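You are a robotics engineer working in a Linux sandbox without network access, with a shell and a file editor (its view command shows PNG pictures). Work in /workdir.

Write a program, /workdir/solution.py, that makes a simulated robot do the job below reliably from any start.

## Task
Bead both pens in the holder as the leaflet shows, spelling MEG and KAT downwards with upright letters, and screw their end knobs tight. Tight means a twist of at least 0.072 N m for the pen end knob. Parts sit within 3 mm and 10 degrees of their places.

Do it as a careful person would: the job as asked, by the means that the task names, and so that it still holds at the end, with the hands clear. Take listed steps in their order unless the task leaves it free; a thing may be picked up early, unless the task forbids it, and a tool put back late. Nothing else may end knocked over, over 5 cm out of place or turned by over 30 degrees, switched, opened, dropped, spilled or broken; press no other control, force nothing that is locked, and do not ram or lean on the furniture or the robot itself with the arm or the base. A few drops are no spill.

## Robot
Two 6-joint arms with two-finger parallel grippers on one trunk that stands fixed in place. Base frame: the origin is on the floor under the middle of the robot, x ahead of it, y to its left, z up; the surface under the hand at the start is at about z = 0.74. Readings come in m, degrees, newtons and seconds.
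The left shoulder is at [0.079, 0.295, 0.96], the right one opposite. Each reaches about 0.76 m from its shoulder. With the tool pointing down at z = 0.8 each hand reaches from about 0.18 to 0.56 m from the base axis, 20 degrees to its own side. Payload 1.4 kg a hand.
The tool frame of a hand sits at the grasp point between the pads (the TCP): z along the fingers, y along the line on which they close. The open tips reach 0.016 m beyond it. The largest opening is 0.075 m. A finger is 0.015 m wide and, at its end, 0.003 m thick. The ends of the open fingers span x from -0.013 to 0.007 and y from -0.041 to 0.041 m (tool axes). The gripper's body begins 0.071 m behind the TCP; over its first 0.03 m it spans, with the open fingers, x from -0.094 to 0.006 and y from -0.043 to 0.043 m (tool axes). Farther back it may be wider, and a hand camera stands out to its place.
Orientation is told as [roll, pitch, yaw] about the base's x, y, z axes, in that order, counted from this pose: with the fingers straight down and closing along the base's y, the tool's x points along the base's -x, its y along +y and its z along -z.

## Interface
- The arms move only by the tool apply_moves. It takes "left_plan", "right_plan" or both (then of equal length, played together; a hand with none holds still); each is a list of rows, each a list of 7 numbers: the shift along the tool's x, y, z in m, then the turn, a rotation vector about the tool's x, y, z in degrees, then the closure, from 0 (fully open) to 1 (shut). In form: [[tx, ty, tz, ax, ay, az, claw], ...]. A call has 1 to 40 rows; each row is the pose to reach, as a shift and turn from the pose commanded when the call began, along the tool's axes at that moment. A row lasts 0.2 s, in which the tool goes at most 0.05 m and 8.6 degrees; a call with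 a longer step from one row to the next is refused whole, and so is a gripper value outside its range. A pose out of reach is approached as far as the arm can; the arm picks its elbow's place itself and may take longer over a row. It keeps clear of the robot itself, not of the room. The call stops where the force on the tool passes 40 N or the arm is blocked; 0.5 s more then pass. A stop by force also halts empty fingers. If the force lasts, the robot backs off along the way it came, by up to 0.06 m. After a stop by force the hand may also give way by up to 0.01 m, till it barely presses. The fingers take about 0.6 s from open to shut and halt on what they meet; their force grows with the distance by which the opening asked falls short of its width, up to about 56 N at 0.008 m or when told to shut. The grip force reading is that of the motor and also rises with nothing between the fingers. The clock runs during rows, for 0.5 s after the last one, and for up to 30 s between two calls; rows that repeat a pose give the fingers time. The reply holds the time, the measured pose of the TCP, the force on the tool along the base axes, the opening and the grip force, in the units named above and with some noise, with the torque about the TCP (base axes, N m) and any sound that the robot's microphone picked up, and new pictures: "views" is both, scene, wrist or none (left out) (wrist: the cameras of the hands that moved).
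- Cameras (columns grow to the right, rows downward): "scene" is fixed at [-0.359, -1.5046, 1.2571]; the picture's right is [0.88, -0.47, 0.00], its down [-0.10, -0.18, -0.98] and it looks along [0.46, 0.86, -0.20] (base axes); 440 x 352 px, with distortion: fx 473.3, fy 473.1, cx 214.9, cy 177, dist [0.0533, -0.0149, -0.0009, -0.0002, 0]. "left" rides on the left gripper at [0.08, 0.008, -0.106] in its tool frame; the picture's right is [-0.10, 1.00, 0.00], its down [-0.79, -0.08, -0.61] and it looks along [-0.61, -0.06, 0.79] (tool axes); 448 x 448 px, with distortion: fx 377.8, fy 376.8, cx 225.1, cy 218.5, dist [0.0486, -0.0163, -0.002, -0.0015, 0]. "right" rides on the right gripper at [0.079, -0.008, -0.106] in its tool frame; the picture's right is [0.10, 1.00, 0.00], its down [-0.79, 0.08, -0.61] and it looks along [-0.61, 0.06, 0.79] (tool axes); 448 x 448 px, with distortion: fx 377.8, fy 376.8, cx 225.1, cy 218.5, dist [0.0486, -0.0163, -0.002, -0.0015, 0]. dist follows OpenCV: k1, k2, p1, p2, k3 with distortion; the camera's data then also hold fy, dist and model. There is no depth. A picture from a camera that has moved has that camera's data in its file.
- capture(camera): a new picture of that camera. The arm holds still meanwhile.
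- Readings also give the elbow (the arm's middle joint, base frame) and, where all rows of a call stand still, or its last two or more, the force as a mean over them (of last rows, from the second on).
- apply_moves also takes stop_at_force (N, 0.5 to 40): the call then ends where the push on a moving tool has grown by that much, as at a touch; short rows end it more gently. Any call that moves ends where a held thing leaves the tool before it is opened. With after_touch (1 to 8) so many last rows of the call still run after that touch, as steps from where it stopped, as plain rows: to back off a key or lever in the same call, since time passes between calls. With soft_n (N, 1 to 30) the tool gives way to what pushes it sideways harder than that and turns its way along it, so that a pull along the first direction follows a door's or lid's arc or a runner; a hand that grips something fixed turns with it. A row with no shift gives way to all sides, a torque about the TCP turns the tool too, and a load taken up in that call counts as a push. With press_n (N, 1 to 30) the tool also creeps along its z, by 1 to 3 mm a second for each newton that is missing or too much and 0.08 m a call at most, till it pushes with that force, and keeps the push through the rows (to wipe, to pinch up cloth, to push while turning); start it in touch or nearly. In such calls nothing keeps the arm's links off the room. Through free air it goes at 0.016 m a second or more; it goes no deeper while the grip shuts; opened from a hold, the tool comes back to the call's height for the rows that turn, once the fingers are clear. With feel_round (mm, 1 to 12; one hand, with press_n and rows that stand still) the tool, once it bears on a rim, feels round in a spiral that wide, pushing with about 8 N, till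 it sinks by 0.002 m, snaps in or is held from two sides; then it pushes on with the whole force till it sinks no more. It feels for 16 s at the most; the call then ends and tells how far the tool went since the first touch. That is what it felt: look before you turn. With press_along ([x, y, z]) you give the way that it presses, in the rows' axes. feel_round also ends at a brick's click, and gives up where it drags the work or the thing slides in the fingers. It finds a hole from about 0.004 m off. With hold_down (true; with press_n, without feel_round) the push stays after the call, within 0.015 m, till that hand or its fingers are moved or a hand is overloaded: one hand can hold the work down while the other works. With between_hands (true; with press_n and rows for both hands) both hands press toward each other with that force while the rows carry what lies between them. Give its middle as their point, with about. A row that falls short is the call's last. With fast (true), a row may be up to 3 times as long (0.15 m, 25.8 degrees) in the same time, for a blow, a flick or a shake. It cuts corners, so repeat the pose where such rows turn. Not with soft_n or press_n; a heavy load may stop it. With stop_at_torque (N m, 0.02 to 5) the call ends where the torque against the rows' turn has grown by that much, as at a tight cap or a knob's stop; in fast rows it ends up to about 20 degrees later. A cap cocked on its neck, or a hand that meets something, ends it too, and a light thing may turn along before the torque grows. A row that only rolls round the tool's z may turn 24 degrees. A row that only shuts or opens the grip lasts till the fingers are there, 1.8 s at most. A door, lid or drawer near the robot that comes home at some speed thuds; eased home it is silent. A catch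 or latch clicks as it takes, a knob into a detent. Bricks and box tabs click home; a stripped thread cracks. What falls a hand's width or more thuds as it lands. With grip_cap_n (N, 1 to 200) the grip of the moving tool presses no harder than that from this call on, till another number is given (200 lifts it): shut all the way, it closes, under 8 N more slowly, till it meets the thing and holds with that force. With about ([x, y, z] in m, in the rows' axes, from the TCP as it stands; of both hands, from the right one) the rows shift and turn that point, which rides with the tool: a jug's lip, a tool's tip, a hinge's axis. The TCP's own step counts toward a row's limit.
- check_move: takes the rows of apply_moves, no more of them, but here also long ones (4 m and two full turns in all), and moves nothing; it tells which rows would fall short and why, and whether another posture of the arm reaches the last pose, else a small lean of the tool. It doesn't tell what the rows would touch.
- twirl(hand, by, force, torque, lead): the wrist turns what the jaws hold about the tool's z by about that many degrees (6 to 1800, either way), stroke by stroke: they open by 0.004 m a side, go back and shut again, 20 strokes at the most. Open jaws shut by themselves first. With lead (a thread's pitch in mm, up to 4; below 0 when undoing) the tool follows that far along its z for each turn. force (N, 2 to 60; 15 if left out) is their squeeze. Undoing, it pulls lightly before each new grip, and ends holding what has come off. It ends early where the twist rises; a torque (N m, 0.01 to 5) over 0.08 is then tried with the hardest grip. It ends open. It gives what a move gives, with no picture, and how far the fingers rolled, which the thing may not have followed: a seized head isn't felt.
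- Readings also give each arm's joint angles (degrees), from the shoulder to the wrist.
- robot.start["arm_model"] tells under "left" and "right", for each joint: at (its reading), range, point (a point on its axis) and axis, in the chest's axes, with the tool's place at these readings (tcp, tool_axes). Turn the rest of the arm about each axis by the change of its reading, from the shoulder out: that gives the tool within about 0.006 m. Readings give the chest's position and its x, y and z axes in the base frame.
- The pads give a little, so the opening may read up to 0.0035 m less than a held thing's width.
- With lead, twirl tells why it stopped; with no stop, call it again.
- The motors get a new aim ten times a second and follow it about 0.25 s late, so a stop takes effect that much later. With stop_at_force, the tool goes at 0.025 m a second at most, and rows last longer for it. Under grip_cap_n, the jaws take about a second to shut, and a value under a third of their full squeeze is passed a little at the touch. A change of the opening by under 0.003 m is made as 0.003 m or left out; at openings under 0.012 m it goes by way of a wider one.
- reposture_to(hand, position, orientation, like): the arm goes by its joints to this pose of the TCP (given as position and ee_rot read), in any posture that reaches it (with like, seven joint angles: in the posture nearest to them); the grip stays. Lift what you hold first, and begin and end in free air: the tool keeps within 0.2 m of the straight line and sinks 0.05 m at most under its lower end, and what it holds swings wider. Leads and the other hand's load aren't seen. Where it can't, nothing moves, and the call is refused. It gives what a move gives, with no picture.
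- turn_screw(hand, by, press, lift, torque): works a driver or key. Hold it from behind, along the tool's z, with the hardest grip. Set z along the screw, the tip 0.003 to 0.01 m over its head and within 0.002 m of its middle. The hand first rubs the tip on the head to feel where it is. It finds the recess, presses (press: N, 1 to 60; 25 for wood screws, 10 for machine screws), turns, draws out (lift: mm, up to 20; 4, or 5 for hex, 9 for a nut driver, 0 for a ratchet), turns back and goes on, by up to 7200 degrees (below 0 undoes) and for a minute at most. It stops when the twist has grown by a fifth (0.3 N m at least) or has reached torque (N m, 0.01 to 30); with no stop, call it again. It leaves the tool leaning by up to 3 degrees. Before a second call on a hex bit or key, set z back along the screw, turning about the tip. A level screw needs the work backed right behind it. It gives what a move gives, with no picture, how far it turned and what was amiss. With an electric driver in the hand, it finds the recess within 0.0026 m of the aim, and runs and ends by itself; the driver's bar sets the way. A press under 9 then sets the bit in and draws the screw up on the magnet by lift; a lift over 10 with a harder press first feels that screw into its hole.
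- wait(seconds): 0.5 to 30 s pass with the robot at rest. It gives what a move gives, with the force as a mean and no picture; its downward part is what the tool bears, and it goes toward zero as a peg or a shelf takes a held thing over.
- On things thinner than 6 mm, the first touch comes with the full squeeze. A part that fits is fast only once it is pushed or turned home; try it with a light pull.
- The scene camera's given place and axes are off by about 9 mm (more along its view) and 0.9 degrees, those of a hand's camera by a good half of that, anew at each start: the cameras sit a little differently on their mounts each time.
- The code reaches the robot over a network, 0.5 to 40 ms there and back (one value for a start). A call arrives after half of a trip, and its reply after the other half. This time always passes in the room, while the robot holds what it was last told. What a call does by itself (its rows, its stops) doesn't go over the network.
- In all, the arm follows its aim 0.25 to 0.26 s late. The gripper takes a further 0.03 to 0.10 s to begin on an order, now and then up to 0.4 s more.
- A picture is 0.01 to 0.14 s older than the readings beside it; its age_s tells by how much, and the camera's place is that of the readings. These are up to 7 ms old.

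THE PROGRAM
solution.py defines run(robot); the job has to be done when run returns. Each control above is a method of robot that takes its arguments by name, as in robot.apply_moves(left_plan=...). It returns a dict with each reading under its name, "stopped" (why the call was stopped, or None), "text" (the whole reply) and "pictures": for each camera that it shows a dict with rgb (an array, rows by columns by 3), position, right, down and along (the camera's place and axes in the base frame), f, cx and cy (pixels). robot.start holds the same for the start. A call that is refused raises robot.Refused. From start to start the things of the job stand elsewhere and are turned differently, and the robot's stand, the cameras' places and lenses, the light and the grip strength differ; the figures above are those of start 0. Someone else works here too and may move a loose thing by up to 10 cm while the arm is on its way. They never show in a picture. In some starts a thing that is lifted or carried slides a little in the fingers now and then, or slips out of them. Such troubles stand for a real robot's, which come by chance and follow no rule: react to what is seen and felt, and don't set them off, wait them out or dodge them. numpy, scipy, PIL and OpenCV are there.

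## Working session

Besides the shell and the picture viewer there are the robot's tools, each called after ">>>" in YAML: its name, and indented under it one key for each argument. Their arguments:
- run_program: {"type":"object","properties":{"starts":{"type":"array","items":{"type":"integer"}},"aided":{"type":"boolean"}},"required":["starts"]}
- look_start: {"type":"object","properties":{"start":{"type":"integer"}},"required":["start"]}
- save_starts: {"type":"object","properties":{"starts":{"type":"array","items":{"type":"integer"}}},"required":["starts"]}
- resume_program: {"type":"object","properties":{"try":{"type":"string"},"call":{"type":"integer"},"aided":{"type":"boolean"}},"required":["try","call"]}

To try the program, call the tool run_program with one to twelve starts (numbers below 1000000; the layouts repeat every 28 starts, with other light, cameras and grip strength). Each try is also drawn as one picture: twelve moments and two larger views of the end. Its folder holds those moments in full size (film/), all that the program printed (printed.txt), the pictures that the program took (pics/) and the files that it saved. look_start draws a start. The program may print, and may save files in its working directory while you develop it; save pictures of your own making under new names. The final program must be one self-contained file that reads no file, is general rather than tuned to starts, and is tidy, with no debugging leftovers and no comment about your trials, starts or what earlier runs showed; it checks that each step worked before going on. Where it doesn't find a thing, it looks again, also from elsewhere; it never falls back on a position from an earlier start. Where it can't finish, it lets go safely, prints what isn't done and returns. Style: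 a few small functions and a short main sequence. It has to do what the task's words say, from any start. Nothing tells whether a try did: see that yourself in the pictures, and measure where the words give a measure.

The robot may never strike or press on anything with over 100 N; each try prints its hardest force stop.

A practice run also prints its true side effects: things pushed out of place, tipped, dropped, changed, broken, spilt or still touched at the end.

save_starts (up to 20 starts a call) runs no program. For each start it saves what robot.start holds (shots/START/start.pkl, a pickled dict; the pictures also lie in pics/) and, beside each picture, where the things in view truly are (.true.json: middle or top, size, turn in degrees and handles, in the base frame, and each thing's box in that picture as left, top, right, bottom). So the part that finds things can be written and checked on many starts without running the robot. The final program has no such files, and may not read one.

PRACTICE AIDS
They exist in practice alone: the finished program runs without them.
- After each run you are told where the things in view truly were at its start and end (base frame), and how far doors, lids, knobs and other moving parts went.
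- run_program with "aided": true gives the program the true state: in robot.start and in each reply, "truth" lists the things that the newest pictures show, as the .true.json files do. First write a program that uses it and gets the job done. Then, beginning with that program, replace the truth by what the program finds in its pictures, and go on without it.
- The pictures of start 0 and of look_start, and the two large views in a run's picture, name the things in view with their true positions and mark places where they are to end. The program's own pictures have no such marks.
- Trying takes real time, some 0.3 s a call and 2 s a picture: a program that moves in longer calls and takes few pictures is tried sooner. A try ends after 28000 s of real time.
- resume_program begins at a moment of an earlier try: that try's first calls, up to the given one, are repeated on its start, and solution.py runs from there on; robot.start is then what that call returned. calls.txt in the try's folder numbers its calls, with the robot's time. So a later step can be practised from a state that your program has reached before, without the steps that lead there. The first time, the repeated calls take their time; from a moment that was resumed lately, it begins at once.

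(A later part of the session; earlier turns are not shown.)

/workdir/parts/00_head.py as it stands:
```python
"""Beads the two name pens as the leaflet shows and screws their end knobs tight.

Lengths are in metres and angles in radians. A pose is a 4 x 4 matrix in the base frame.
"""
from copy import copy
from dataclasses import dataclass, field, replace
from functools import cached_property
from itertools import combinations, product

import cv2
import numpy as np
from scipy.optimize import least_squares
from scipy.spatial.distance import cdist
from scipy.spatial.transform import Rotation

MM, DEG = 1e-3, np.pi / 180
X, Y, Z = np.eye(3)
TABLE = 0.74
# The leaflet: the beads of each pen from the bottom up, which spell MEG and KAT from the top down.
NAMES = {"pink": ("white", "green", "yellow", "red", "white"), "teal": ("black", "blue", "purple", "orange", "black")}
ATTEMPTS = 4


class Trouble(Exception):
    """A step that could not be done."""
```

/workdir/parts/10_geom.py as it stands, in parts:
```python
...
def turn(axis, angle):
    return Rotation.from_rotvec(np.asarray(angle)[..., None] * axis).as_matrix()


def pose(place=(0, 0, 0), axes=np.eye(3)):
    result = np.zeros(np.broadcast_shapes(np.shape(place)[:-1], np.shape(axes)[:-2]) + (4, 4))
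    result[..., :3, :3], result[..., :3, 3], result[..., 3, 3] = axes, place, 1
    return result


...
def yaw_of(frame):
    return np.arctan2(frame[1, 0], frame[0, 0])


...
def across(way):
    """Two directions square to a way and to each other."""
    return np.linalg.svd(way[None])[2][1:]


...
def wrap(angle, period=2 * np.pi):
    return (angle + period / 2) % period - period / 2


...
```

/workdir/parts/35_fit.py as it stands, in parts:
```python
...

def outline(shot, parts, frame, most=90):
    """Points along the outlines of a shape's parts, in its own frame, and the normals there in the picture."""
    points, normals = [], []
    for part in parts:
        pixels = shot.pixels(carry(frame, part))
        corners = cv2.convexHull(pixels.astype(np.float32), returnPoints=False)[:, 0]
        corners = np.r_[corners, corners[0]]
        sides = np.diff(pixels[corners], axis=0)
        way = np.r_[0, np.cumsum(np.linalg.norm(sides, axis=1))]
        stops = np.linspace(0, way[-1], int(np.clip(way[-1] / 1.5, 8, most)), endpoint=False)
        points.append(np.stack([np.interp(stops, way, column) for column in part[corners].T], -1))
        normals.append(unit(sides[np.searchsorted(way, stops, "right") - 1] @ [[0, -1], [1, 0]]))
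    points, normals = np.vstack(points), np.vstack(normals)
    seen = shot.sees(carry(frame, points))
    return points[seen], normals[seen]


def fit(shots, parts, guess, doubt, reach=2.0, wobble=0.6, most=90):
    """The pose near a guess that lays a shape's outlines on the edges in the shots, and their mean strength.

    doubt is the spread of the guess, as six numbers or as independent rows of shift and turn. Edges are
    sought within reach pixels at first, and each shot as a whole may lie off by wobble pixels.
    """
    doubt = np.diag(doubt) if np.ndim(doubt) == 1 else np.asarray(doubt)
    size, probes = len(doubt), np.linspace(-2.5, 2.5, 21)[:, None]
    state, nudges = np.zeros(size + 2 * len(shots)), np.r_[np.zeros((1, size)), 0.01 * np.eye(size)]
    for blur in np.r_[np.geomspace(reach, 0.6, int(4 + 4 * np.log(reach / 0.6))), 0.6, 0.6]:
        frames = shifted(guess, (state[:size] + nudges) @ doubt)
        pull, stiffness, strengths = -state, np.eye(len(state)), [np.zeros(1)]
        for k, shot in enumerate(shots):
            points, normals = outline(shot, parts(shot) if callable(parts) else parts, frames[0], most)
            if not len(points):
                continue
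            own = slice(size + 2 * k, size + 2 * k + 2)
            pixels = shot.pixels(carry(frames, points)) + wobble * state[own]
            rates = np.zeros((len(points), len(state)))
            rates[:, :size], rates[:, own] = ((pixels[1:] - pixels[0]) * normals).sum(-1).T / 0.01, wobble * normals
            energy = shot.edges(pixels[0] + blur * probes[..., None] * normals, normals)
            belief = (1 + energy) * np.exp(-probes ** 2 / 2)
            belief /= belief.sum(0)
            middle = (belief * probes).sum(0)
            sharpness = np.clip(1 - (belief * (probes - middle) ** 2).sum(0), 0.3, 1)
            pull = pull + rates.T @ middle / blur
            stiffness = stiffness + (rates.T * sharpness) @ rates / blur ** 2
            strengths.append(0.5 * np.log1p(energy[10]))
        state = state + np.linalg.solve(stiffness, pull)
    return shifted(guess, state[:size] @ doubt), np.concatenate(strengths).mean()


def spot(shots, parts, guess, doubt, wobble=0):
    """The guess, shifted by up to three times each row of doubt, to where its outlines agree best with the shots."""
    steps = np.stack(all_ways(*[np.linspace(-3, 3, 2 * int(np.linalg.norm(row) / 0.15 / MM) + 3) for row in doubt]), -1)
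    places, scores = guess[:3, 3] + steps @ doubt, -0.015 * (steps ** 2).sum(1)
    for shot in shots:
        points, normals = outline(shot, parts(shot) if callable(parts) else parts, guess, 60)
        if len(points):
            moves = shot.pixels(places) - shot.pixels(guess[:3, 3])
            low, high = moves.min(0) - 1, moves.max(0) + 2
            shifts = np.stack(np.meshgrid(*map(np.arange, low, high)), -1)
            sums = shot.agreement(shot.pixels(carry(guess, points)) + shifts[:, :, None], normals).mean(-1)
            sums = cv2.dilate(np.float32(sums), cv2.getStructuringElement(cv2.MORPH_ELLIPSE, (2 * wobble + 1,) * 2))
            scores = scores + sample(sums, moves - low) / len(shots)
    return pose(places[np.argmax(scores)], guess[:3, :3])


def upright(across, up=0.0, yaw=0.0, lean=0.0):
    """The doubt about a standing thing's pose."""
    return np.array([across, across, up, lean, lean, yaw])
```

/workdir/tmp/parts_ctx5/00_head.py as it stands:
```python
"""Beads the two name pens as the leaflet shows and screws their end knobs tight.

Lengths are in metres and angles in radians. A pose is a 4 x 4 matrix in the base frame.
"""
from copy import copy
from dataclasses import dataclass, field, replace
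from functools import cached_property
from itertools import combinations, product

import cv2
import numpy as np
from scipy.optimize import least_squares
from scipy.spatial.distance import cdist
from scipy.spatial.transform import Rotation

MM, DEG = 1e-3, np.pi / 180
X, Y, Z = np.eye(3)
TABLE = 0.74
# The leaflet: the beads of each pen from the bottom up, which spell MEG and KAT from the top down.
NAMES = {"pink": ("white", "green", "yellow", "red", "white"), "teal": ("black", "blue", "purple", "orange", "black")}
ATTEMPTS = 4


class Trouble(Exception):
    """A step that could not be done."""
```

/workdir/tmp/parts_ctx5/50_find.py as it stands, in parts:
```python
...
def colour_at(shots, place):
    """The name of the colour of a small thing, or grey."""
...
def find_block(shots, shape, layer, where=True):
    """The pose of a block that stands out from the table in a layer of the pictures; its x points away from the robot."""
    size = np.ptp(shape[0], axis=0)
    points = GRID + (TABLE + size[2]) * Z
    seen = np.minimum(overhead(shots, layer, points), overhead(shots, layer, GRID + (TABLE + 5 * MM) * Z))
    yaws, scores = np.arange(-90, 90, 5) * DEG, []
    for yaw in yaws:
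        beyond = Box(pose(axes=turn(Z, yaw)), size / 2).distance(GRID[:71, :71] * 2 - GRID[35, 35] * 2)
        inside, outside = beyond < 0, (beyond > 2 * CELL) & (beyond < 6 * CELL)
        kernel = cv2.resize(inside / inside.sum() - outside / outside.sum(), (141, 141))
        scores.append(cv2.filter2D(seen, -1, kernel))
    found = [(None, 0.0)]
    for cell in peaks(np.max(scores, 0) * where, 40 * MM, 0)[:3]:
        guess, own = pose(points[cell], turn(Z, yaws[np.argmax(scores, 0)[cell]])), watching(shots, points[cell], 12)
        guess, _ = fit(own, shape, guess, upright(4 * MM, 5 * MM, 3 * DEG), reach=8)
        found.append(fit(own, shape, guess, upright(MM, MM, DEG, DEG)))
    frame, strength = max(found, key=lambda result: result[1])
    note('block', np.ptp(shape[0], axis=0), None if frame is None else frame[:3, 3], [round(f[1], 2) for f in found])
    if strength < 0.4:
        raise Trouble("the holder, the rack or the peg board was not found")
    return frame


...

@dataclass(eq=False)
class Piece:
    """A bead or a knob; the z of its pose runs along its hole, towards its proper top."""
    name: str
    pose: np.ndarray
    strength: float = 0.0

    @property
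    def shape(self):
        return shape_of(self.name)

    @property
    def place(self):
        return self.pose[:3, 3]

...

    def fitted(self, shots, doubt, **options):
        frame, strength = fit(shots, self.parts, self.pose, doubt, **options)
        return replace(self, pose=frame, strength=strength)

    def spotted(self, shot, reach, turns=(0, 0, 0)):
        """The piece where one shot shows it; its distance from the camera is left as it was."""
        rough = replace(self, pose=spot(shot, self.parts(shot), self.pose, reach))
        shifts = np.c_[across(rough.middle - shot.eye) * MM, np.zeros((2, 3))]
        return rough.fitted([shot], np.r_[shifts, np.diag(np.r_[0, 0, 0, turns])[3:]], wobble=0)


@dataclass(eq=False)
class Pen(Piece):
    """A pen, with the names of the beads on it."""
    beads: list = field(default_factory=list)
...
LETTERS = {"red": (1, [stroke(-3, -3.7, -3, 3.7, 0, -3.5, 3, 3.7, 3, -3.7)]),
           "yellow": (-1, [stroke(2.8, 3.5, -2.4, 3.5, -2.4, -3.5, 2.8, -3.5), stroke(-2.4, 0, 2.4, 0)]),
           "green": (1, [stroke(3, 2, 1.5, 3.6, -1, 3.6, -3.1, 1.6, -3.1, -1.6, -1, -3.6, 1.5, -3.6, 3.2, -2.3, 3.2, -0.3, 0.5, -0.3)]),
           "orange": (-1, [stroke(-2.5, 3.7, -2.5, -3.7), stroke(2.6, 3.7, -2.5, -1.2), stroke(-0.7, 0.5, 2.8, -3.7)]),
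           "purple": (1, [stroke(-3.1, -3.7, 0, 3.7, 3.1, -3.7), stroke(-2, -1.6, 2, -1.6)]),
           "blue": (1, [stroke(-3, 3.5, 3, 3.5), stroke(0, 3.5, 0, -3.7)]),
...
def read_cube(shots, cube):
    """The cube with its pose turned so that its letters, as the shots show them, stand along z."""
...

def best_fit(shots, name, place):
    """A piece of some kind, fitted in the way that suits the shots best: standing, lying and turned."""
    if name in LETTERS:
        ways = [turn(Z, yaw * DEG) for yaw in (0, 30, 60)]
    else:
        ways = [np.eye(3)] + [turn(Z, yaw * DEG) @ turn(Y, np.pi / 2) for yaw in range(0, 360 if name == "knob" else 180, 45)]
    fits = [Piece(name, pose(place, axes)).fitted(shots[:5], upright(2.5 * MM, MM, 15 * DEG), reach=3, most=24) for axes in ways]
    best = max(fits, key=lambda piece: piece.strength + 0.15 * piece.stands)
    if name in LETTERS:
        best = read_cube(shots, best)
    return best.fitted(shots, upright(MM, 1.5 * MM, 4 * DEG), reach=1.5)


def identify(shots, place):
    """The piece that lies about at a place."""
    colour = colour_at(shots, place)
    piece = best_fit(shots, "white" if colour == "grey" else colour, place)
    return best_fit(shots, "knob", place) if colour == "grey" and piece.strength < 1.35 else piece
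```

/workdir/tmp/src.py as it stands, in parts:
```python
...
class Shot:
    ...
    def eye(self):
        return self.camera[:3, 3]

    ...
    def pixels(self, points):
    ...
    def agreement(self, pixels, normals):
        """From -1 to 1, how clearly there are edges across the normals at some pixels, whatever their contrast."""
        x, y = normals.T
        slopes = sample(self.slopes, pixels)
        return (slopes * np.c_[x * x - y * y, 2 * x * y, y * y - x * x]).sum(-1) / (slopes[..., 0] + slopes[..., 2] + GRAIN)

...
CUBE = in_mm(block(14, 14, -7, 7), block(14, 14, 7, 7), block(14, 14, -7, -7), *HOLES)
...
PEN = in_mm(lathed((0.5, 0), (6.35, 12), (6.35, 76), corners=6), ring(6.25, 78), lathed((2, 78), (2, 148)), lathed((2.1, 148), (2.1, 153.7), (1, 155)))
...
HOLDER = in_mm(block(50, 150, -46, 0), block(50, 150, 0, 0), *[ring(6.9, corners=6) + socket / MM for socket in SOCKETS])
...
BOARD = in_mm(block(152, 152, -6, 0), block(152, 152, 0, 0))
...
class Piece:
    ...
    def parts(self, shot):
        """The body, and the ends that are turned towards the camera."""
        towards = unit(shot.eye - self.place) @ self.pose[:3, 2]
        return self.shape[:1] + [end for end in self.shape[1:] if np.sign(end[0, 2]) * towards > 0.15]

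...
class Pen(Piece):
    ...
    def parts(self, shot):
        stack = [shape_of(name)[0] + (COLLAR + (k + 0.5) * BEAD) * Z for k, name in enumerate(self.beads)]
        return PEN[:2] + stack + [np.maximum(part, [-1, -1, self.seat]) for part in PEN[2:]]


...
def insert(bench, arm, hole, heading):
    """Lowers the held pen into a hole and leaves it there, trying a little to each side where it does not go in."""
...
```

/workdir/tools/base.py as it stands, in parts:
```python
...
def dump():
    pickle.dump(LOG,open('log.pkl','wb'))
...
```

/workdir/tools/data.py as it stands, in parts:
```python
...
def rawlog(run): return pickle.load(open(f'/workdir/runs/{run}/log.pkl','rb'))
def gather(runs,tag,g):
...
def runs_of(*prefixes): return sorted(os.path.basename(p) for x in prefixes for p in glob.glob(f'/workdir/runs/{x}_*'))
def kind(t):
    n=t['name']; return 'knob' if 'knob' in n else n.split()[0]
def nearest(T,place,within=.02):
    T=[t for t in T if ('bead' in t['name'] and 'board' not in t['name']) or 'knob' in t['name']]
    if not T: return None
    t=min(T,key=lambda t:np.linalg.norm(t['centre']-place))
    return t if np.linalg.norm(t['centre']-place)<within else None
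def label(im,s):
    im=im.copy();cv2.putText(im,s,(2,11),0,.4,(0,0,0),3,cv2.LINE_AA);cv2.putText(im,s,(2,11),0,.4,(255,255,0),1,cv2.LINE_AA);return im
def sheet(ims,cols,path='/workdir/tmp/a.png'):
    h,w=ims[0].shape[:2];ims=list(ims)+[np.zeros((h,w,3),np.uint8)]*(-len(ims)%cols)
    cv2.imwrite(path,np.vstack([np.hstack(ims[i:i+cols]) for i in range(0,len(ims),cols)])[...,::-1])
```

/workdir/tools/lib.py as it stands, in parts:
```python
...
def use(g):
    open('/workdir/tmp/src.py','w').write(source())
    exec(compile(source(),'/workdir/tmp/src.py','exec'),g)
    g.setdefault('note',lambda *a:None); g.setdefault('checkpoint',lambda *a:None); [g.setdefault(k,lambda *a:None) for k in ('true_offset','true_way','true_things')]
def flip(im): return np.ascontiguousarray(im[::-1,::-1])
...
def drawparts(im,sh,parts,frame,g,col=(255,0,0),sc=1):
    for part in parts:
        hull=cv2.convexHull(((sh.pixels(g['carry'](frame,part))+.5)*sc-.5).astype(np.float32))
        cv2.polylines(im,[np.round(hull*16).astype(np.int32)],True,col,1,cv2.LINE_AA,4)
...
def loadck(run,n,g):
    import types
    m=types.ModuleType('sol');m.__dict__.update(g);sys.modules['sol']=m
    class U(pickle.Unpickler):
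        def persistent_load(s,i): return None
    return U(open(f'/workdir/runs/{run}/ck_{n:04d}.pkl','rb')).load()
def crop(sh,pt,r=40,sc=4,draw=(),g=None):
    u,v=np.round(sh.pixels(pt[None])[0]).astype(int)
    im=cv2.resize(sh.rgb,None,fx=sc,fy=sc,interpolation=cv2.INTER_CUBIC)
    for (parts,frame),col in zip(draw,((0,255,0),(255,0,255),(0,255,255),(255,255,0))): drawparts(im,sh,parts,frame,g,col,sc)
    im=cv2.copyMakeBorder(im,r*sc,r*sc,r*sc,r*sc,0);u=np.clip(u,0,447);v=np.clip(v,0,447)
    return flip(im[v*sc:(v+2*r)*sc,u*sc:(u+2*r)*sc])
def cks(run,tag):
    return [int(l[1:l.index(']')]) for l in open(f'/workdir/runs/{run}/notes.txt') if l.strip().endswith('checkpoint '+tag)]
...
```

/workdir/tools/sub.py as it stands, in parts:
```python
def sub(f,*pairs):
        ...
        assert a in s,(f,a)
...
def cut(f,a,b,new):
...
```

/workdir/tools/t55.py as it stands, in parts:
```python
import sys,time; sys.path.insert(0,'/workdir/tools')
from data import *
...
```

```bash
cd /workdir; cat > tools/ed.py <<'EOF'
from sub import *
sub('00_head.py','from scipy.optimize','from scipy.linalg import block_diag\nfrom scipy.optimize')
sub('35_fit.py',
 "and their mean strength.","and how clearly they show there.",
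 "reach=2.0, wobble=0.6, most=90","reach=2.0, wobble=WOBBLE, most=90",
 "def outline(","WOBBLE = 2\n\n\ndef outline(",
 "pull, stiffness, strengths = -state, np.eye(len(state)), [np.zeros(1)]","pull, stiffness, agreements = -state, np.eye(len(state)), [np.zeros(5)]",
 "strengths.append(0.5 * np.log1p(energy[10]))","agreements.append(shot.agreement(pixels[0], normals))",
 "np.concatenate(strengths).mean()","np.concatenate(agreements).mean()",
 "def spot(shots, parts, guess, doubt, wobble=0):","def spot(shots, parts, guess, doubt, wobble):")
cut('50_find.py',"    def fitted(","\n\n@dataclass(eq=False)\nclass Pen",'''    def fitted(self, shots, doubt, **options):
        frame, clarity = fit(shots, self.parts, self.pose, doubt, **options)
        return replace(self, pose=frame, clarity=clarity)

    def spotted(self, shots, shifts, turns=(0, 0, 0), **options):
        """The piece where the shots show it, given its doubt as rows of shifts and as turns about the three axes."""
        wobble = WOBBLE * (len(shots) > 1)
        rough = replace(self, pose=spot(shots, self.parts, self.pose, shifts, wobble))
        return rough.fitted(shots, block_diag(shifts / 2, np.diag(turns)), wobble=wobble, **options)

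    def sighted(self, shot, doubt, turns=(0, 0, 0)):
        """The piece where one shot shows it; its distance from the camera is left as it was."""
        return self.spotted([shot], doubt * across(self.middle - shot.eye), turns)
''')
sub('50_find.py',"    strength: float = 0.0","    clarity: float = 0.0",
 "        guess, _ = fit(own, shape, guess, upright(4 * MM, 5 * MM, 3 * DEG), reach=8)\n        found.append(fit(own, shape, guess, upright(MM, MM, DEG, DEG)))",
 "        guess, _ = fit(own, shape, guess, upright(4 * MM, 5 * MM, 3 * DEG), reach=8, wobble=0.6)\n        found.append(fit(own, shape, guess, upright(MM, MM, DEG, DEG), wobble=1))",
 "    frame, strength = max(found","    frame, clarity = max(found","    if strength < 0.4:","    if clarity < 0.25:")
cut('50_find.py',"def best_fit(",None,'''def best_fit(shots, name, place):
    """A piece of some kind, fitted in the way that suits the shots best: standing, lying and turned."""
    if name in LETTERS:
        ways = [turn(Z, yaw * DEG) for yaw in (0, 30, 60)]
    else:
        ways = [np.eye(3)] + [turn(Z, yaw * DEG) @ turn(Y, np.pi / 2) for yaw in range(0, 360 if name == "knob" else 180, 45)]
    fits = [Piece(name, pose(place, axes)).spotted(shots[:5], np.diag([1.5, 1.5, 0.7]) * MM, 15 * DEG * Z, most=30) for axes in ways]
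    best = max(fits, key=lambda piece: piece.clarity + 0.05 * piece.stands)
    if name in LETTERS:
        best = read_cube(shots, best)
    return best.fitted(shots, upright(MM, 0.7 * MM, 4 * DEG), reach=1.5)


def identify(shots, place):
    """The piece that lies about at a place."""
    colour = colour_at(shots, place)
    return max((best_fit(shots, name, place) for name in (("white", "knob") if colour == "grey" else [colour])), key=lambda piece: piece.clarity)
''')
EOF
cd tools && python3 ed.py && cd .. && sed -i 's/\.strength/.clarity/g' parts/*.py && cat > tools/t56.py <<'EOF'
import sys,time; sys.path.insert(0,'/workdir/tools')
from data import *
use(globals())
D=gather(runs_of(*sys.argv[1:]),'close',globals())
done=set();ims=[]
for run,c,(shots,piece,seen),T in D:
    if isinstance(piece,Pen): continue
    t=nearest(T,piece.place,.025)
    k=kind(t) if t else None
    key=(run,k,tuple(np.round(t['centre'] if t else piece.place,2)))
    if key in done: continue
    done.add(key);t0=time.time()
    z=.747 if t is None else t['centre'][2]
    p=replace(piece,pose=pose((*piece.place[:2],z),piece.pose[:3,:3]));p.clarity=0
    p=p.spotted(shots,np.diag([4,4,1.2])*MM)
    col=colour_at(shots,p.place)
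    q=identify(shots,p.place)
    others=[round(best_fit(shots,n,p.place).clarity,2) for n in ('white','knob')] if col in('grey','black') else ''
    ok='' if t is None else 'OK ' if q.name==k and q.stands==(t['tilt']<20) else 'BAD'
    print(ok,run[-2:],c,k,'noted',piece.name,'->',q.name,round(q.clarity,2),others,'up',q.pose[2,2].round(1),((t['centre']-q.place)/MM).round() if t else '',round(wrap(t['yaw']*DEG-yaw_of(q.pose),np.pi/2)/DEG) if t and q.shape is CUBE else '',round(time.time()-t0,1))
EOF
python3 tools/t56.py 024
```

```text
 28 128 None noted white -> white 0.17 [np.float64(0.17), np.float64(0.1)] up 1.0   1.0
OK  28 134 white noted white -> white 0.78 [np.float64(0.78), np.float64(0.55)] up 1.0 [-5. -3.  0.]  1.2
 28 141 None noted white -> orange -0.01  up 0.0   0.3
 28 147 None noted white -> orange 0.18  up 1.0   0.3
OK  28 154 black noted black -> black 0.6 [np.float64(0.6), np.float64(0.37)] up 1.0 [-9. -1.  3.]  0.8
OK  28 160 black noted black -> black 0.76 [np.float64(0.76), np.float64(0.46)] up 1.0 [-8. -0.  3.]  0.9
OK  28 166 knob noted knob -> knob 0.64 [np.float64(0.36), np.float64(0.64)] up 1.0 [-3. -5. -0.]  1.1
OK  28 172 knob noted knob -> knob 0.71 [np.float64(0.35), np.float64(0.71)] up 1.0 [-3. -6. -1.]  1.0
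 28 179 None noted knob -> knob 0.46 [np.float64(0.36), np.float64(0.46)] up 0.0   1.0
OK  28 248 white noted white -> white 0.86 [np.float64(0.86), np.float64(0.58)] up 1.0 [-2. -4. -1.]  1.1
OK  28 313 green noted green -> green 0.83  up 1.0 [-8. -4.  2.] 0 0.4
OK  28 338 green noted green -> green 0.84  up 1.0 [-8.  2.  4.] 0 0.5
OK  28 375 blue noted blue -> blue 0.81  up 1.0 [-8. -4.  2.] 2 0.3
OK  28 400 blue noted blue -> blue 0.83  up 1.0 [-9.  3.  4.] 0 0.4
OK  28 449 yellow noted yellow -> yellow 0.87  up 1.0 [-8. -0.  3.] 0 0.4
OK  28 491 purple noted purple -> purple 0.87  up 1.0 [-9.  1.  4.] 0 0.4
OK  28 539 red noted red -> red 0.87  up 1.0 [-10.   1.   4.] -1 0.4
OK  28 585 orange noted orange -> orange 0.86  up 1.0 [-8.  1.  3.] -1 0.4
 28 623 None noted white -> knob 0.41 [np.float64(0.32), np.float64(0.41)] up 0.0   1.1
 28 956 None noted white -> knob 0.42 [np.float64(0.35), np.float64(0.42)] up 0.0   1.1
OK  29 117 white noted white -> white 0.78 [np.float64(0.78), np.float64(0.5)] up 1.0 [ 6. -2. -0.]  1.1
OK  29 240 black noted black -> black 0.74 [np.float64(0.74), np.float64(0.58)] up 1.0 [ 3. -5.  2.]  0.9
BAD 33 281 white noted white -> knob 0.01 [np.float64(0.01), np.float64(0.01)] up 1.0 [ 14. -12.   0.]  1.2
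OK  33 287 black noted black -> black 0.63 [np.float64(0.63), np.float64(0.46)] up 1.0 [-5.  3.  1.]  0.8
OK  34 118 white noted white -> white 0.91 [np.float64(0.91), np.float64(0.69)] up 1.0 [ 9.  5. -0.]  1.2
OK  34 163 black noted black -> black 0.5 [np.float64(0.5), np.float64(0.33)] up 1.0 [4. 6. 3.]  0.9
OK  35 116 white noted white -> white 0.86 [np.float64(0.86), np.float64(0.51)] up 1.0 [-3.  2.  0.]  1.1
OK  35 156 black noted black -> black 0.34 [np.float64(0.34), np.float64(0.3)] up 1.0 [-6.  3.  0.]  0.8
OK  35 184 green noted green -> green 0.88  up 1.0 [-4.  6.  2.] 1 0.4
OK  35 214 blue noted blue -> blue 0.88  up 1.0 [-6.  6.  2.] 0 0.4
OK  36 133 white noted white -> white 0.79 [np.float64(0.79), np.float64(0.53)] up 1.0 [ 9. -5.  1.]  1.1
OK  36 170 black noted black -> black 0.59 [np.float64(0.59), np.float64(0.39)] up 1.0 [ 5. -3.  1.]  0.7
OK  36 206 green noted green -> green 0.84  up 1.0 [ 4. -1.  4.] -1 0.4
OK  36 242 blue noted blue -> blue 0.85  up 1.0 [ 3. -7.  2.] 0 0.4
OK  36 303 yellow noted yellow -> yellow 0.85  up 1.0 [ 5. -2.  3.] -1 0.4
OK  36 337 purple noted purple -> purple 0.56  up 1.0 [ 7. -7.  1.] 1 0.3
BAD 36 489 purple noted purple -> purple 0.84  up -1.0 [ 6. -6.  5.] 0 0.4
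BAD 36 539 red noted red -> red 0.85  up -1.0 [ 4. -2.  3.] 0 0.4
OK  36 570 orange noted orange -> orange 0.85  up 1.0 [ 3. -5.  2.] 0 0.4
OK  36 619 white noted white -> white 0.69 [np.float64(0.69), np.float64(0.43)] up 1.0 [ 8. -6.  1.]  1.2
 36 626 None noted white -> knob 0.47 [np.float64(0.36), np.float64(0.47)] up 0.0   1.1
OK  36 632 knob noted knob -> knob 0.58 [np.float64(0.37), np.float64(0.58)] up 1.0 [ 8. -3. -0.]  1.0
OK  36 639 black noted black -> black 0.72 [np.float64(0.72), np.float64(0.51)] up 1.0 [ 4. -3.  2.]  0.9
OK  36 645 knob noted knob -> knob 0.37 [np.float64(0.31), np.float64(0.37)] up 1.0 [13. -6. -2.]  1.1
 36 739 None noted knob -> knob 0.55 [np.float64(0.34), np.float64(0.55)] up 0.0   1.1
OK  40 174 white noted white -> white 0.72 [np.float64(0.72), np.float64(0.45)] up 1.0 [ 2. -6.  2.]  1.1
OK  40 180 white noted white -> white 0.57 [np.float64(0.57), np.float64(0.45)] up 1.0 [ 2. -6.  2.]  1.1
 40 187 None noted white -> knob 0.48 [np.float64(0.37), np.float64(0.48)] up 0.0   1.2
OK  40 194 black noted black -> black 0.59 [np.float64(0.59), np.float64(0.39)] up 1.0 [-2. -2.  4.]  0.7
OK  40 200 knob noted knob -> knob 0.56 [np.float64(0.4), np.float64(0.56)] up 1.0 [ 3. -7.  2.]  1.0
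OK  40 206 knob noted knob -> knob 0.62 [np.float64(0.36), np.float64(0.62)] up 1.0 [  4. -11.  -0.]  1.1
OK  40 212 black noted black -> black 0.78 [np.float64(0.78), np.float64(0.61)] up 1.0 [-1. -3.  5.]  0.8
 40 326 None noted knob -> orange -0.02  up 0.0   0.4
```

```bash
cd /workdir; cat > tools/t57.py <<'EOF'
import sys,time; sys.path.insert(0,'/workdir/tools')
from data import *
use(globals())
ims=[]
for a in sys.argv[1:]:
    run,c=a.split(':');shots,piece,seen=loadck(run,int(c),globals())
    p=replace(piece,pose=pose((*piece.place[:2],.747 if piece.place[2]<.751 else .753),piece.pose[:3,:3]));p.clarity=0
    p=p.spotted(shots,np.diag([4,4,1.2])*MM);q=identify(shots,p.place)
    print(a,q.name,q.place,round(q.clarity,2))
    for s in shots: ims.append(label(crop(s,q.place,45,2,[(q.parts(s),q.pose)] if s is shots[0] else [],globals()),a[-8:]))
sheet(ims,6)
EOF
python3 tools/t57.py 024_start28:179 024_start28:623 024_start36:626 024_start36:739 024_start40:187 024_start35:156 024_start36:645 024_start36:632 024_start36:539 024_start36:489
```

```text
024_start28:179 knob [ 0.5556 -0.4307  0.746 ] 0.46
024_start28:623 knob [ 0.5585 -0.4317  0.7438] 0.41
024_start36:626 knob [ 0.4956 -0.4795  0.7449] 0.47
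024_start36:739 knob [ 0.4947 -0.4773  0.7449] 0.55
024_start40:187 knob [ 0.5015 -0.4778  0.7452] 0.48
024_start35:156 black [0.5943 0.0786 0.7466] 0.34
024_start36:645 knob [ 0.4552 -0.1976  0.7538] 0.36
024_start36:632 knob [ 0.4698 -0.0701  0.7562] 0.58
024_start36:539 red [ 0.4382 -0.01    0.7437] 0.85
024_start36:489 purple [ 0.2652 -0.0607  0.7421] 0.84
```

View /workdir/tmp/a.png

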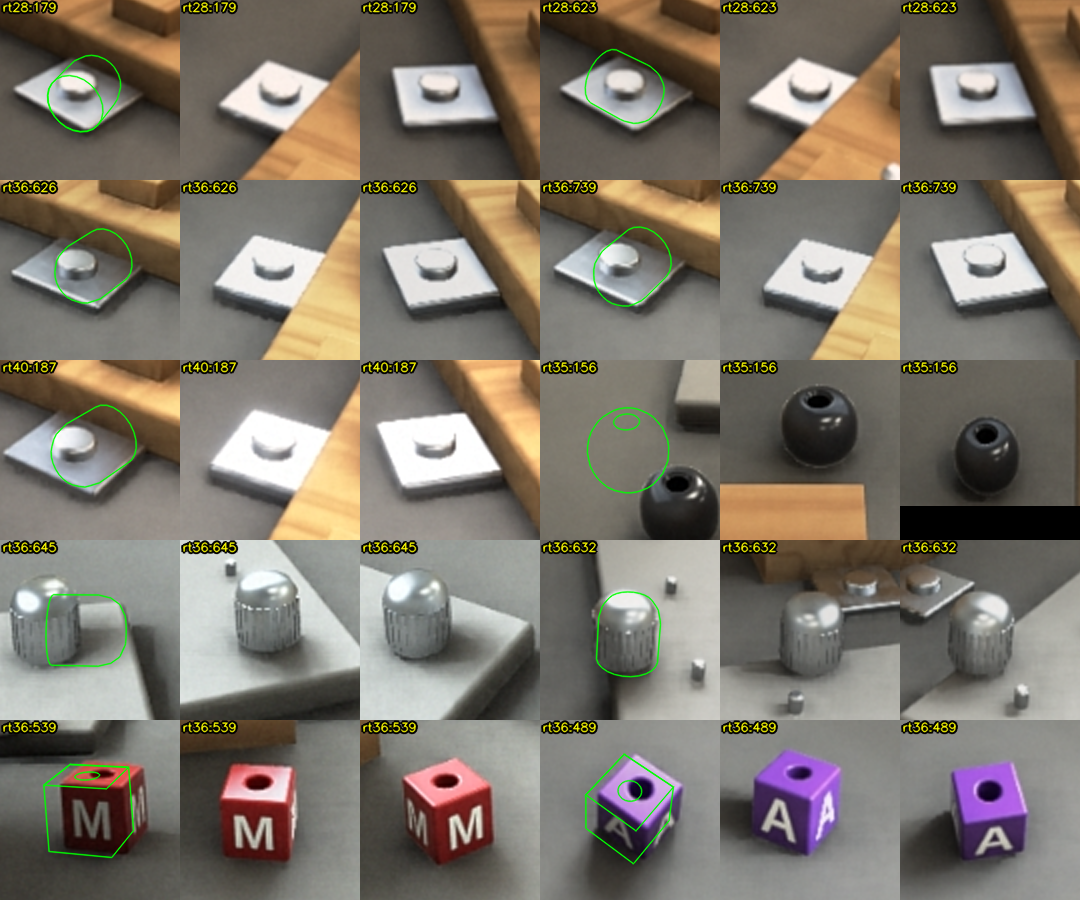

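```bash
cd /workdir; cat > tools/t58.py <<'EOF'
import sys,time; sys.path.insert(0,'/workdir/tools')
from data import *
use(globals())
for a in sys.argv[1:]:
    run,c=a.split(':');c=int(c);shots,piece,seen=loadck(run,c,globals());L=rawlog(run);n=shots[0].arm.name
    print(a,n,piece.place)
    for i in range(c-7,c+1):
        _,k,r=L[i];pl=k.get(n+'_plan')
        print(' ',i,round(r['t'],1),len(pl) if pl else '-',np.round(r[n+'_position'],4),np.round(r[n+'_ee_rot'],1),np.delete(r[n+'_joint angles'],2),r[n+'_force'],[p.get('age_s') for p in r.get('pictures',{}).values()],r['stopped'])
EOF
python3 tools/t58.py 024_start35:156 024_start36:645 024_start36:539 024_start36:489 | cut -c1-200
```

```text
024_start35:156 left [0.5926 0.0783 0.7462]
  149 224.5 10 [0.2081 0.3022 1.0564] [  1.6 -12.3  -2.4] [  1.1 -24.9 105.   87.6  91.3  -1.3] [-1.5, -0.3, -2.8] [] None
  150 228.2 - [0.2081 0.3021 1.0564] [  1.6 -12.3  -2.5] [  1.1 -24.9 105.   87.6  91.3  -1.4] [-1.0, -0.2, -1.3] [] None
  151 232.7 17 [0.5894 0.0934 0.7965] [ -1.2 -27.8 -73.5] [ 17.9  76.7  23.7  64.1  66.6 -52.6] [0.5, 0.6, 2.6] [] None
  152 233.5 1 [0.5891 0.0935 0.7963] [ -1.3 -27.8 -73.4] [ 17.9  76.7  23.8  64.1  66.6 -52.7] [1.3, -0.2, 1.3] [0.063] None
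  153 238.7 22 [0.5816 0.0847 0.7901] [  3.5 -21.5   4.5] [ 24.3  77.   24.1  61.5 103.3  27.4] [-8.0, 3.6, 1.2] [] None
  154 239.4 1 [0.5818 0.0848 0.7908] [  3.5 -21.6   4.5] [ 24.3  76.9  24.   61.6 103.3  27.4] [4.2, -2.7, -0.5] [0.073] None
  155 243.1 15 [0.5678 0.0953 0.8604] [  1.7 -27.4 -24.6] [22.3 51.1 60.  41.5 90.6 -2.1] [-9.4, 3.5, 0.2] [] None
  156 243.8 1 [0.5681 0.0955 0.8603] [  1.7 -27.4 -24.6] [22.3 51.1 59.9 41.5 90.6 -2.1] [-3.6, 1.8, -0.5] [0.085] None
024_start36:645 left [ 0.4491 -0.1999  0.7552]
  638 860.4 20 [0.6282 0.1076 0.8061] [ -4.1 -37.  -13.5] [18.1 59.5 60.4 23.  88.7  3.7] [-4.3, 1.4, 2.6] [] None
  639 861.1 1 [0.6281 0.1077 0.8061] [ -4.1 -36.9 -13.5] [18.1 59.5 60.4 23.  88.7  3.7] [-0.7, 0.4, 1.9] [0.03] None
  640 867.6 24 [ 0.4496 -0.1866  0.8184] [ -3.4 -43.1 -88.1] [ 45.6  75.1  27.6  44.8  59.7 -34.8] [-7.0, 7.3, 0.7] [] None
  641 868.4 1 [ 0.4502 -0.1875  0.8202] [ -3.1 -43.3 -88.3] [ 45.6  75.1  27.3  44.8  59.7 -34.8] [-4.7, 4.4, 0.1] [0.048] None
  642 872.5 17 [ 0.4293 -0.208   0.8141] [ -7.9 -39.6  -4.8] [ 57.9  73.5  31.1  42.7 115.   42.8] [-5.6, 8.6, 2.1] [] None
  643 873.2 1 [ 0.4294 -0.2085  0.8145] [ -8.  -39.7  -4.8] [ 57.9  73.6  30.9  42.7 115.   42.8] [-2.8, 5.2, 0.2] [0.023] None
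  644 875.5 8 [ 0.4416 -0.2007  0.821 ] [ -5.4 -36.8 -46.9] [51.7 70.  36.3 36.7 87.5  3.9] [3.5, -6.8, 0.0] [] None
  645 876.2 1 [ 0.4416 -0.2005  0.8206] [ -5.4 -36.7 -46.9] [51.7 70.  36.3 36.7 87.6  3.9] [2.2, -3.8, -0.4] [0.046] None
024_start36:539 left [ 0.4342 -0.0081  0.7463]
  532 686.1 10 [0.2178 0.293  1.0654] [ -2.5 -16.4   3.2] [  0.  -25.8 103.6  85.7  88.4   3.1] [1.6, 1.1, 2.6] [] None
  533 689.6 - [0.2177 0.293  1.0653] [ -2.5 -16.4   3.3] [  0.  -25.8 103.6  85.7  88.4   3.2] [0.4, 1.1, 0.8] [] None
  534 694.4 15 [0.429  0.0131 0.8026] [ -3.6 -52.5 -74.6] [ 27.5  35.2 113.9  -8.2  51.5 -34.7] [0.5, 0.6, 2.9] [] None
  535 695.1 1 [0.4289 0.0131 0.8026] [ -3.6 -52.4 -74.5] [ 27.5  35.2 113.9  -8.1  51.5 -34.7] [0.6, 0.4, 1.7] [0.045] None
  536 700.4 23 [ 0.4206 -0.0212  0.8051] [ -6.7 -34.3   6.4] [ 45.6  38.3  97.9  15.8 111.7  44.5] [-0.4, -0.7, 1.7] [] None
  537 701.1 1 [ 0.4205 -0.0211  0.8051] [ -6.7 -34.3   6.4] [ 45.6  38.3  97.9  15.8 111.7  44.5] [0.1, -0.5, 1.0] [0.028] None
  538 703.0 6 [ 0.4226 -0.0085  0.8046] [ -4.6 -36.7 -34.7] [ 39.4  34.2 107.7   1.2  88.2   3.8] [-1.0, 0.9, 0.5] [] None
  539 703.7 1 [ 0.4229 -0.0086  0.8049] [ -4.6 -36.8 -34.7] [ 39.4  34.1 107.7   1.2  88.3   3.8] [0.4, -0.2, -0.6] [0.03] None
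024_start36:489 right [ 0.2666 -0.0547  0.7468]
  482 625.2 - [ 0.2096 -0.302   1.0633] [ -1.  -15.5   3.1] [  0.3 -26.8 104.5  86.8  90.2  -2.7] [0.7, -0.4, 0.3] [0.034] None
  483 628.5 - [ 0.2095 -0.302   1.0633] [ -1.  -15.5   3.1] [  0.3 -26.8 104.5  86.8  90.2  -2.7] [0.8, 0.6, 1.2] [] None
  484 633.0 12 [ 0.2787 -0.0548  0.8044] [  0.7 -10.   11.8] [ 46.5  23.9 117.   30.4  95.1  34.2] [-1.3, 0.0, 1.6] [] None
  485 633.7 1 [ 0.278  -0.055   0.8038] [  0.7 -10.   11.9] [ 46.6  23.9 117.2  30.2  95.   34.2] [0.3, -0.2, 1.0] [0.055] None
  486 637.4 15 [ 0.2758 -0.065   0.8038] [ -2.5 -35.9  93.2] [ 39.2  11.6 140.1   3.1  63.3 -47.1] [-1.8, -1.3, 2.1] [] None
  487 638.1 1 [ 0.2757 -0.0651  0.8036] [ -2.4 -35.9  93.2] [ 39.2  11.6 140.2   3.1  63.3 -47.1] [-0.4, -0.7, 1.5] [0.054] None
  488 640.5 9 [ 0.2754 -0.0504  0.8038] [  0.5 -16.3  52.5] [ 48.9  20.1 123.4  20.3  88.5  -3.4] [0.9, -0.1, 3.0] [] None
  489 641.2 1 [ 0.2746 -0.0516  0.8034] [  0.5 -16.1  52.4] [ 48.9  20.  123.6  20.3  88.5  -3.4] [-0.2, 0.5, 1.6] [0.048] None
```

```bash
cd /workdir; cat > tools/t59.py <<'EOF'
import sys,time; sys.path.insert(0,'/workdir/tools')
from data import *
use(globals())
D=gather(runs_of(*sys.argv[1:]),'close',globals())
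R=[]
for run,c,(shots,piece,seen),T in D:
    if isinstance(piece,Pen): continue
    t=nearest(T,piece.place,.025)
    if t is None: continue
    k=kind(t);p=Piece(k,pose(piece.place,turn(Z,t['yaw']*DEG)))
    qs=[p.sighted(s,6*MM) for s in shots]
    if min(q.clarity for q in qs)<.45: print('weak',run,c,k,[round(q.clarity,2) for q in qs]);continue
    R.append((run,c,k,shots,[s.pixels(q.place) for s,q in zip(shots,qs)],np.array(t['centre'])))
    A=np.vstack([across(q.place-s.eye) for s,q in zip(shots,qs)]);b=np.concatenate([across(q.place-s.eye)@q.place for s,q in zip(shots,qs)])
    x=np.linalg.lstsq(A,b,rcond=None)[0]
    res=np.array([s.pixels(q.place)-s.pixels(x) for s,q in zip(shots,qs)])
    if np.abs(res).max()>2.5: print(run[-2:],c,k,shots[0].arm.name,((t['centre']-x)/MM).round(),' | '.join(f'{(s.motors/DEG).round().astype(int)} {r.round(1)}' for s,r in zip(shots,res)))
print(len(R))
pickle.dump([(r,c,k,[(s.arm.name,s.motors,s.told) for s in shots],px,t) for r,c,k,shots,px,t in R],open('tmp/closeres.pkl','wb'))
EOF
python3 tools/t59.py 024 | sed 's/  */ /g'
```

```text
28 160 black left [-6. -2. 2.] [-22 33 18 -76 -27 -43] [-1.6 1.2] | [-36 33 19 -76 22 40] [-1.9 -0.5] | [-29 29 27 -90 -2 -1] [ 3.2 -0.8]
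28 166 knob left [-5. -3. 2.] [-32 52 -19 -59 -26 -41] [-1.9 0.8] | [-43 53 -20 -58 22 38] [-2.1 0.1] | [-38 46 -6 -74 -2 -1] [ 3.4 -0.9]
28 172 knob left [-5. -3. 1.] [-40 78 -66 -40 -29 -39] [-1. 1.6] | [-52 74 -60 -44 25 37] [-1.4 -0.6] | [-46 68 -47 -55 -2 -1] [ 2.5 -0.9]
28 248 white left [-4. -4. -0.] [ -4 77 -64 -42 -30 -40] [-0.3 0.6] | [-11 72 -53 -52 5 8] [-2.5 -0.9] | [-10 70 -48 -55 -1 -1] [2.9 0.1]
weak 024_start28 283 black [np.float64(0.48), np.float64(0.44), np.float64(0.46)]
28 375 blue right [-5. -3. 1.] [ 28 72 -46 -66 -38 -35] [-1.2 0.3] | [ 12 73 -48 -68 26 26] [-1.8 -0.5] | [ 18 71 -46 -69 0 1] [2.7 0.1]
28 636 knob left [-6. -3. 2.] [-32 55 -24 -56 -26 -41] [-1.7 1.6] | [-43 54 -22 -57 22 38] [-2.2 -0.7] | [-37 48 -9 -73 -2 -1] [ 3.8 -1. ]
28 717 black left [-7. -2. 2.] [-22 34 18 -75 -27 -43] [-1.3 1.1] | [-36 33 19 -76 22 40] [-1.5 -0.7] | [-29 29 28 -90 -2 -1] [ 2.7 -0.4]
28 729 knob left [-5. -3. 1.] [-40 77 -64 -42 -30 -40] [-1. 1.6] | [-52 76 -64 -41 25 37] [-1.4 -1.2] | [-46 68 -48 -55 -2 -1] [ 2.6 -0.5]
28 739 black left [-6. -2. 2.] [-22 33 18 -76 -27 -43] [-1. 1.6] | [-36 34 17 -75 22 40] [-1.3 -0.7] | [-29 30 27 -90 -2 -1] [ 2.6 -1. ]
28 745 knob left [-5. -3. 1.] [-32 56 -26 -55 -26 -41] [-1.7 1.2] | [-43 55 -23 -57 22 38] [-2. -0.6] | [-37 49 -11 -72 -2 -1] [ 3.4 -0.6]
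28 751 knob left [-6. -3. 1.] [-40 76 -62 -43 -30 -40] [-1.5 1.4] | [-52 76 -63 -42 25 37] [-2. 0.2] | [-46 67 -46 -56 -2 -1] [ 3.1 -1.6]
28 757 white left [-6. -2. 0.] [-50 63 -37 -50 -26 -41] [-1.2 1.3] | [-60 62 -36 -51 22 38] [-1.5 -0.8] | [-55 54 -19 -69 -2 -1] [ 2.7 -0.5]
28 862 black left [-6. -2. 1.] [-23 34 18 -76 -27 -42] [-1. 2.3] | [-36 34 17 -75 22 39] [-1.4 -1.2] | [-29 30 27 -90 -2 -1] [ 3. -1.1]
28 868 knob left [-5. -3. 1.] [-32 56 -25 -56 -26 -41] [-1.7 -0. ] | [-43 56 -24 -57 22 38] [-1.8 0.3] | [-37 50 -12 -72 -2 -1] [ 2.7 -0.2]
28 880 white left [-6. -1. 1.] [-50 62 -36 -51 -26 -41] [-1.4 1.8] | [-61 61 -34 -53 22 38] [-1.8 -1. ] | [-55 54 -20 -69 -2 -1] [ 3.5 -1. ]
28 963 black left [-7. -2. 2.] [-22 34 18 -76 -27 -42] [-1.3 1.1] | [-36 33 18 -75 22 40] [-1.4 -0.5] | [-29 29 28 -91 -2 -1] [ 2.6 -0.6]
28 986 black left [-7. -2. 2.] [-22 34 18 -76 -27 -43] [-1.2 0.9] | [-36 34 18 -76 22 40] [-1.4 -0.6] | [-29 29 27 -90 -2 -1] [ 2.5 -0.3]
28 992 knob left [-6. -2. 2.] [-33 52 -18 -59 -26 -41] [-1.6 1.3] | [-44 53 -20 -58 21 39] [-1.7 -0.8] | [-38 47 -7 -74 -2 -1] [ 3.3 -0.4]
weak 024_start33 281 white [np.float64(0.02), np.float64(0.02), np.float64(0.02)]
34 163 black left [ 4. 5. -0.] [-21 72 -53 -52 -26 -33] [-1.2 -5.5] | [-32 80 -69 -42 20 35] [-2.9 13.1] | [-27 66 -44 -60 -5 -4] [-2.3 -8.2]
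35 116 white left [-4. 3. 1.] [-20 30 24 -76 -24 -44] [-1.1 1.4] | [-34 29 26 -78 25 39] [-1.4 -0.5] | [-27 26 33 -90 1 -2] [ 2.6 -0.9]
35 156 black left [-1. 1. -1.] [-18 77 -66 -26 -23 -53] [-14.6 -26.9] | [-24 77 -66 -28 13 27] [-12.2 18.9] | [-22 51 -30 -48 1 -2] [0.6 5.9]
36 170 black left [ 5. -4. 1.] [-20 63 -38 -54 -26 -36] [-3.1 -0.3] | [-29 67 -62 -29 18 44] [-3.2 4.1] | [-25 54 -38 -48 -2 4] [ 2.6 -3.9]
weak 024_start36 337 purple [np.float64(0.47), np.float64(0.78), np.float64(0.31)]
36 645 knob left [ 4. -3. 1.] [-46 75 -63 -45 -30 -35] [0.3 3.2] | [-58 74 -59 -47 25 43] [-0.5 -1.4] | [-52 70 -54 -53 -2 4] [ 1.5 -1.7]
36 732 knob left [ 6. -4. 1.] [-44 70 -47 -59 -34 -34] [-1.9 -0.2] | [-58 68 -47 -58 28 41] [-1.3 -1.2] | [-51 72 -57 -52 -2 5] [2.7 1.6]
36 877 knob left [ 6. -4. 1.] [-44 69 -48 -58 -34 -33] [-2.5 -1.7] | [-58 69 -48 -58 28 41] [-1.7 0.1] | [-51 74 -60 -51 -2 4] [2.9 1.9]
40 206 knob left [ 2. -8. 2.] [-43 72 -57 -46 -20 -30] [-0.3 2.8] | [-53 70 -52 -49 26 37] [ 0.1 -3.2] | [-47 65 -42 -58 -1 -2] [1.8 0.6]
weak 024_start40 301 black [np.float64(0.48), np.float64(0.53), np.float64(0.36)]
40 313 knob left [ 2. -7. 3.] [-43 72 -58 -45 -20 -30] [-0.8 2.2] | [-53 70 -50 -50 26 37] [-0. -3.2] | [-47 64 -42 -58 -1 -2] [2.1 1.2]
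weak 024_start40 336 black [np.float64(0.42), np.float64(0.58), np.float64(0.59)]
87
```

```bash
cd /workdir; cat > tools/t60.py <<'EOF'
import sys,time; sys.path.insert(0,'/workdir/tools')
from data import *
use(globals())
ims=[]
for a in sys.argv[1:]:
    run,c=a.split(':');shots,piece,seen=loadck(run,int(c),globals())
    st=[x for x in cks(run,'step') if x<=int(c)][-1];b,_=loadck(run,st,globals())
    for s in shots:
        im=s.rgb.copy();drawparts(im,s,HOLDER,b.holder,globals(),(0,255,0));drawparts(im,s,piece.shape,piece.pose,globals(),(255,0,255));drawparts(im,s,BOARD,b.board,globals(),(0,255,255))
        for p in b.pens.values(): drawparts(im,s,PEN,p.pose,globals(),(255,255,0))
        ims.append(label(cv2.resize(flip(im),(400,400),interpolation=cv2.INTER_AREA),a[-8:]))
sheet(ims,3)
EOF
python3 tools/t60.py 024_start35:156 024_start34:163
```

```text
(no output)
```

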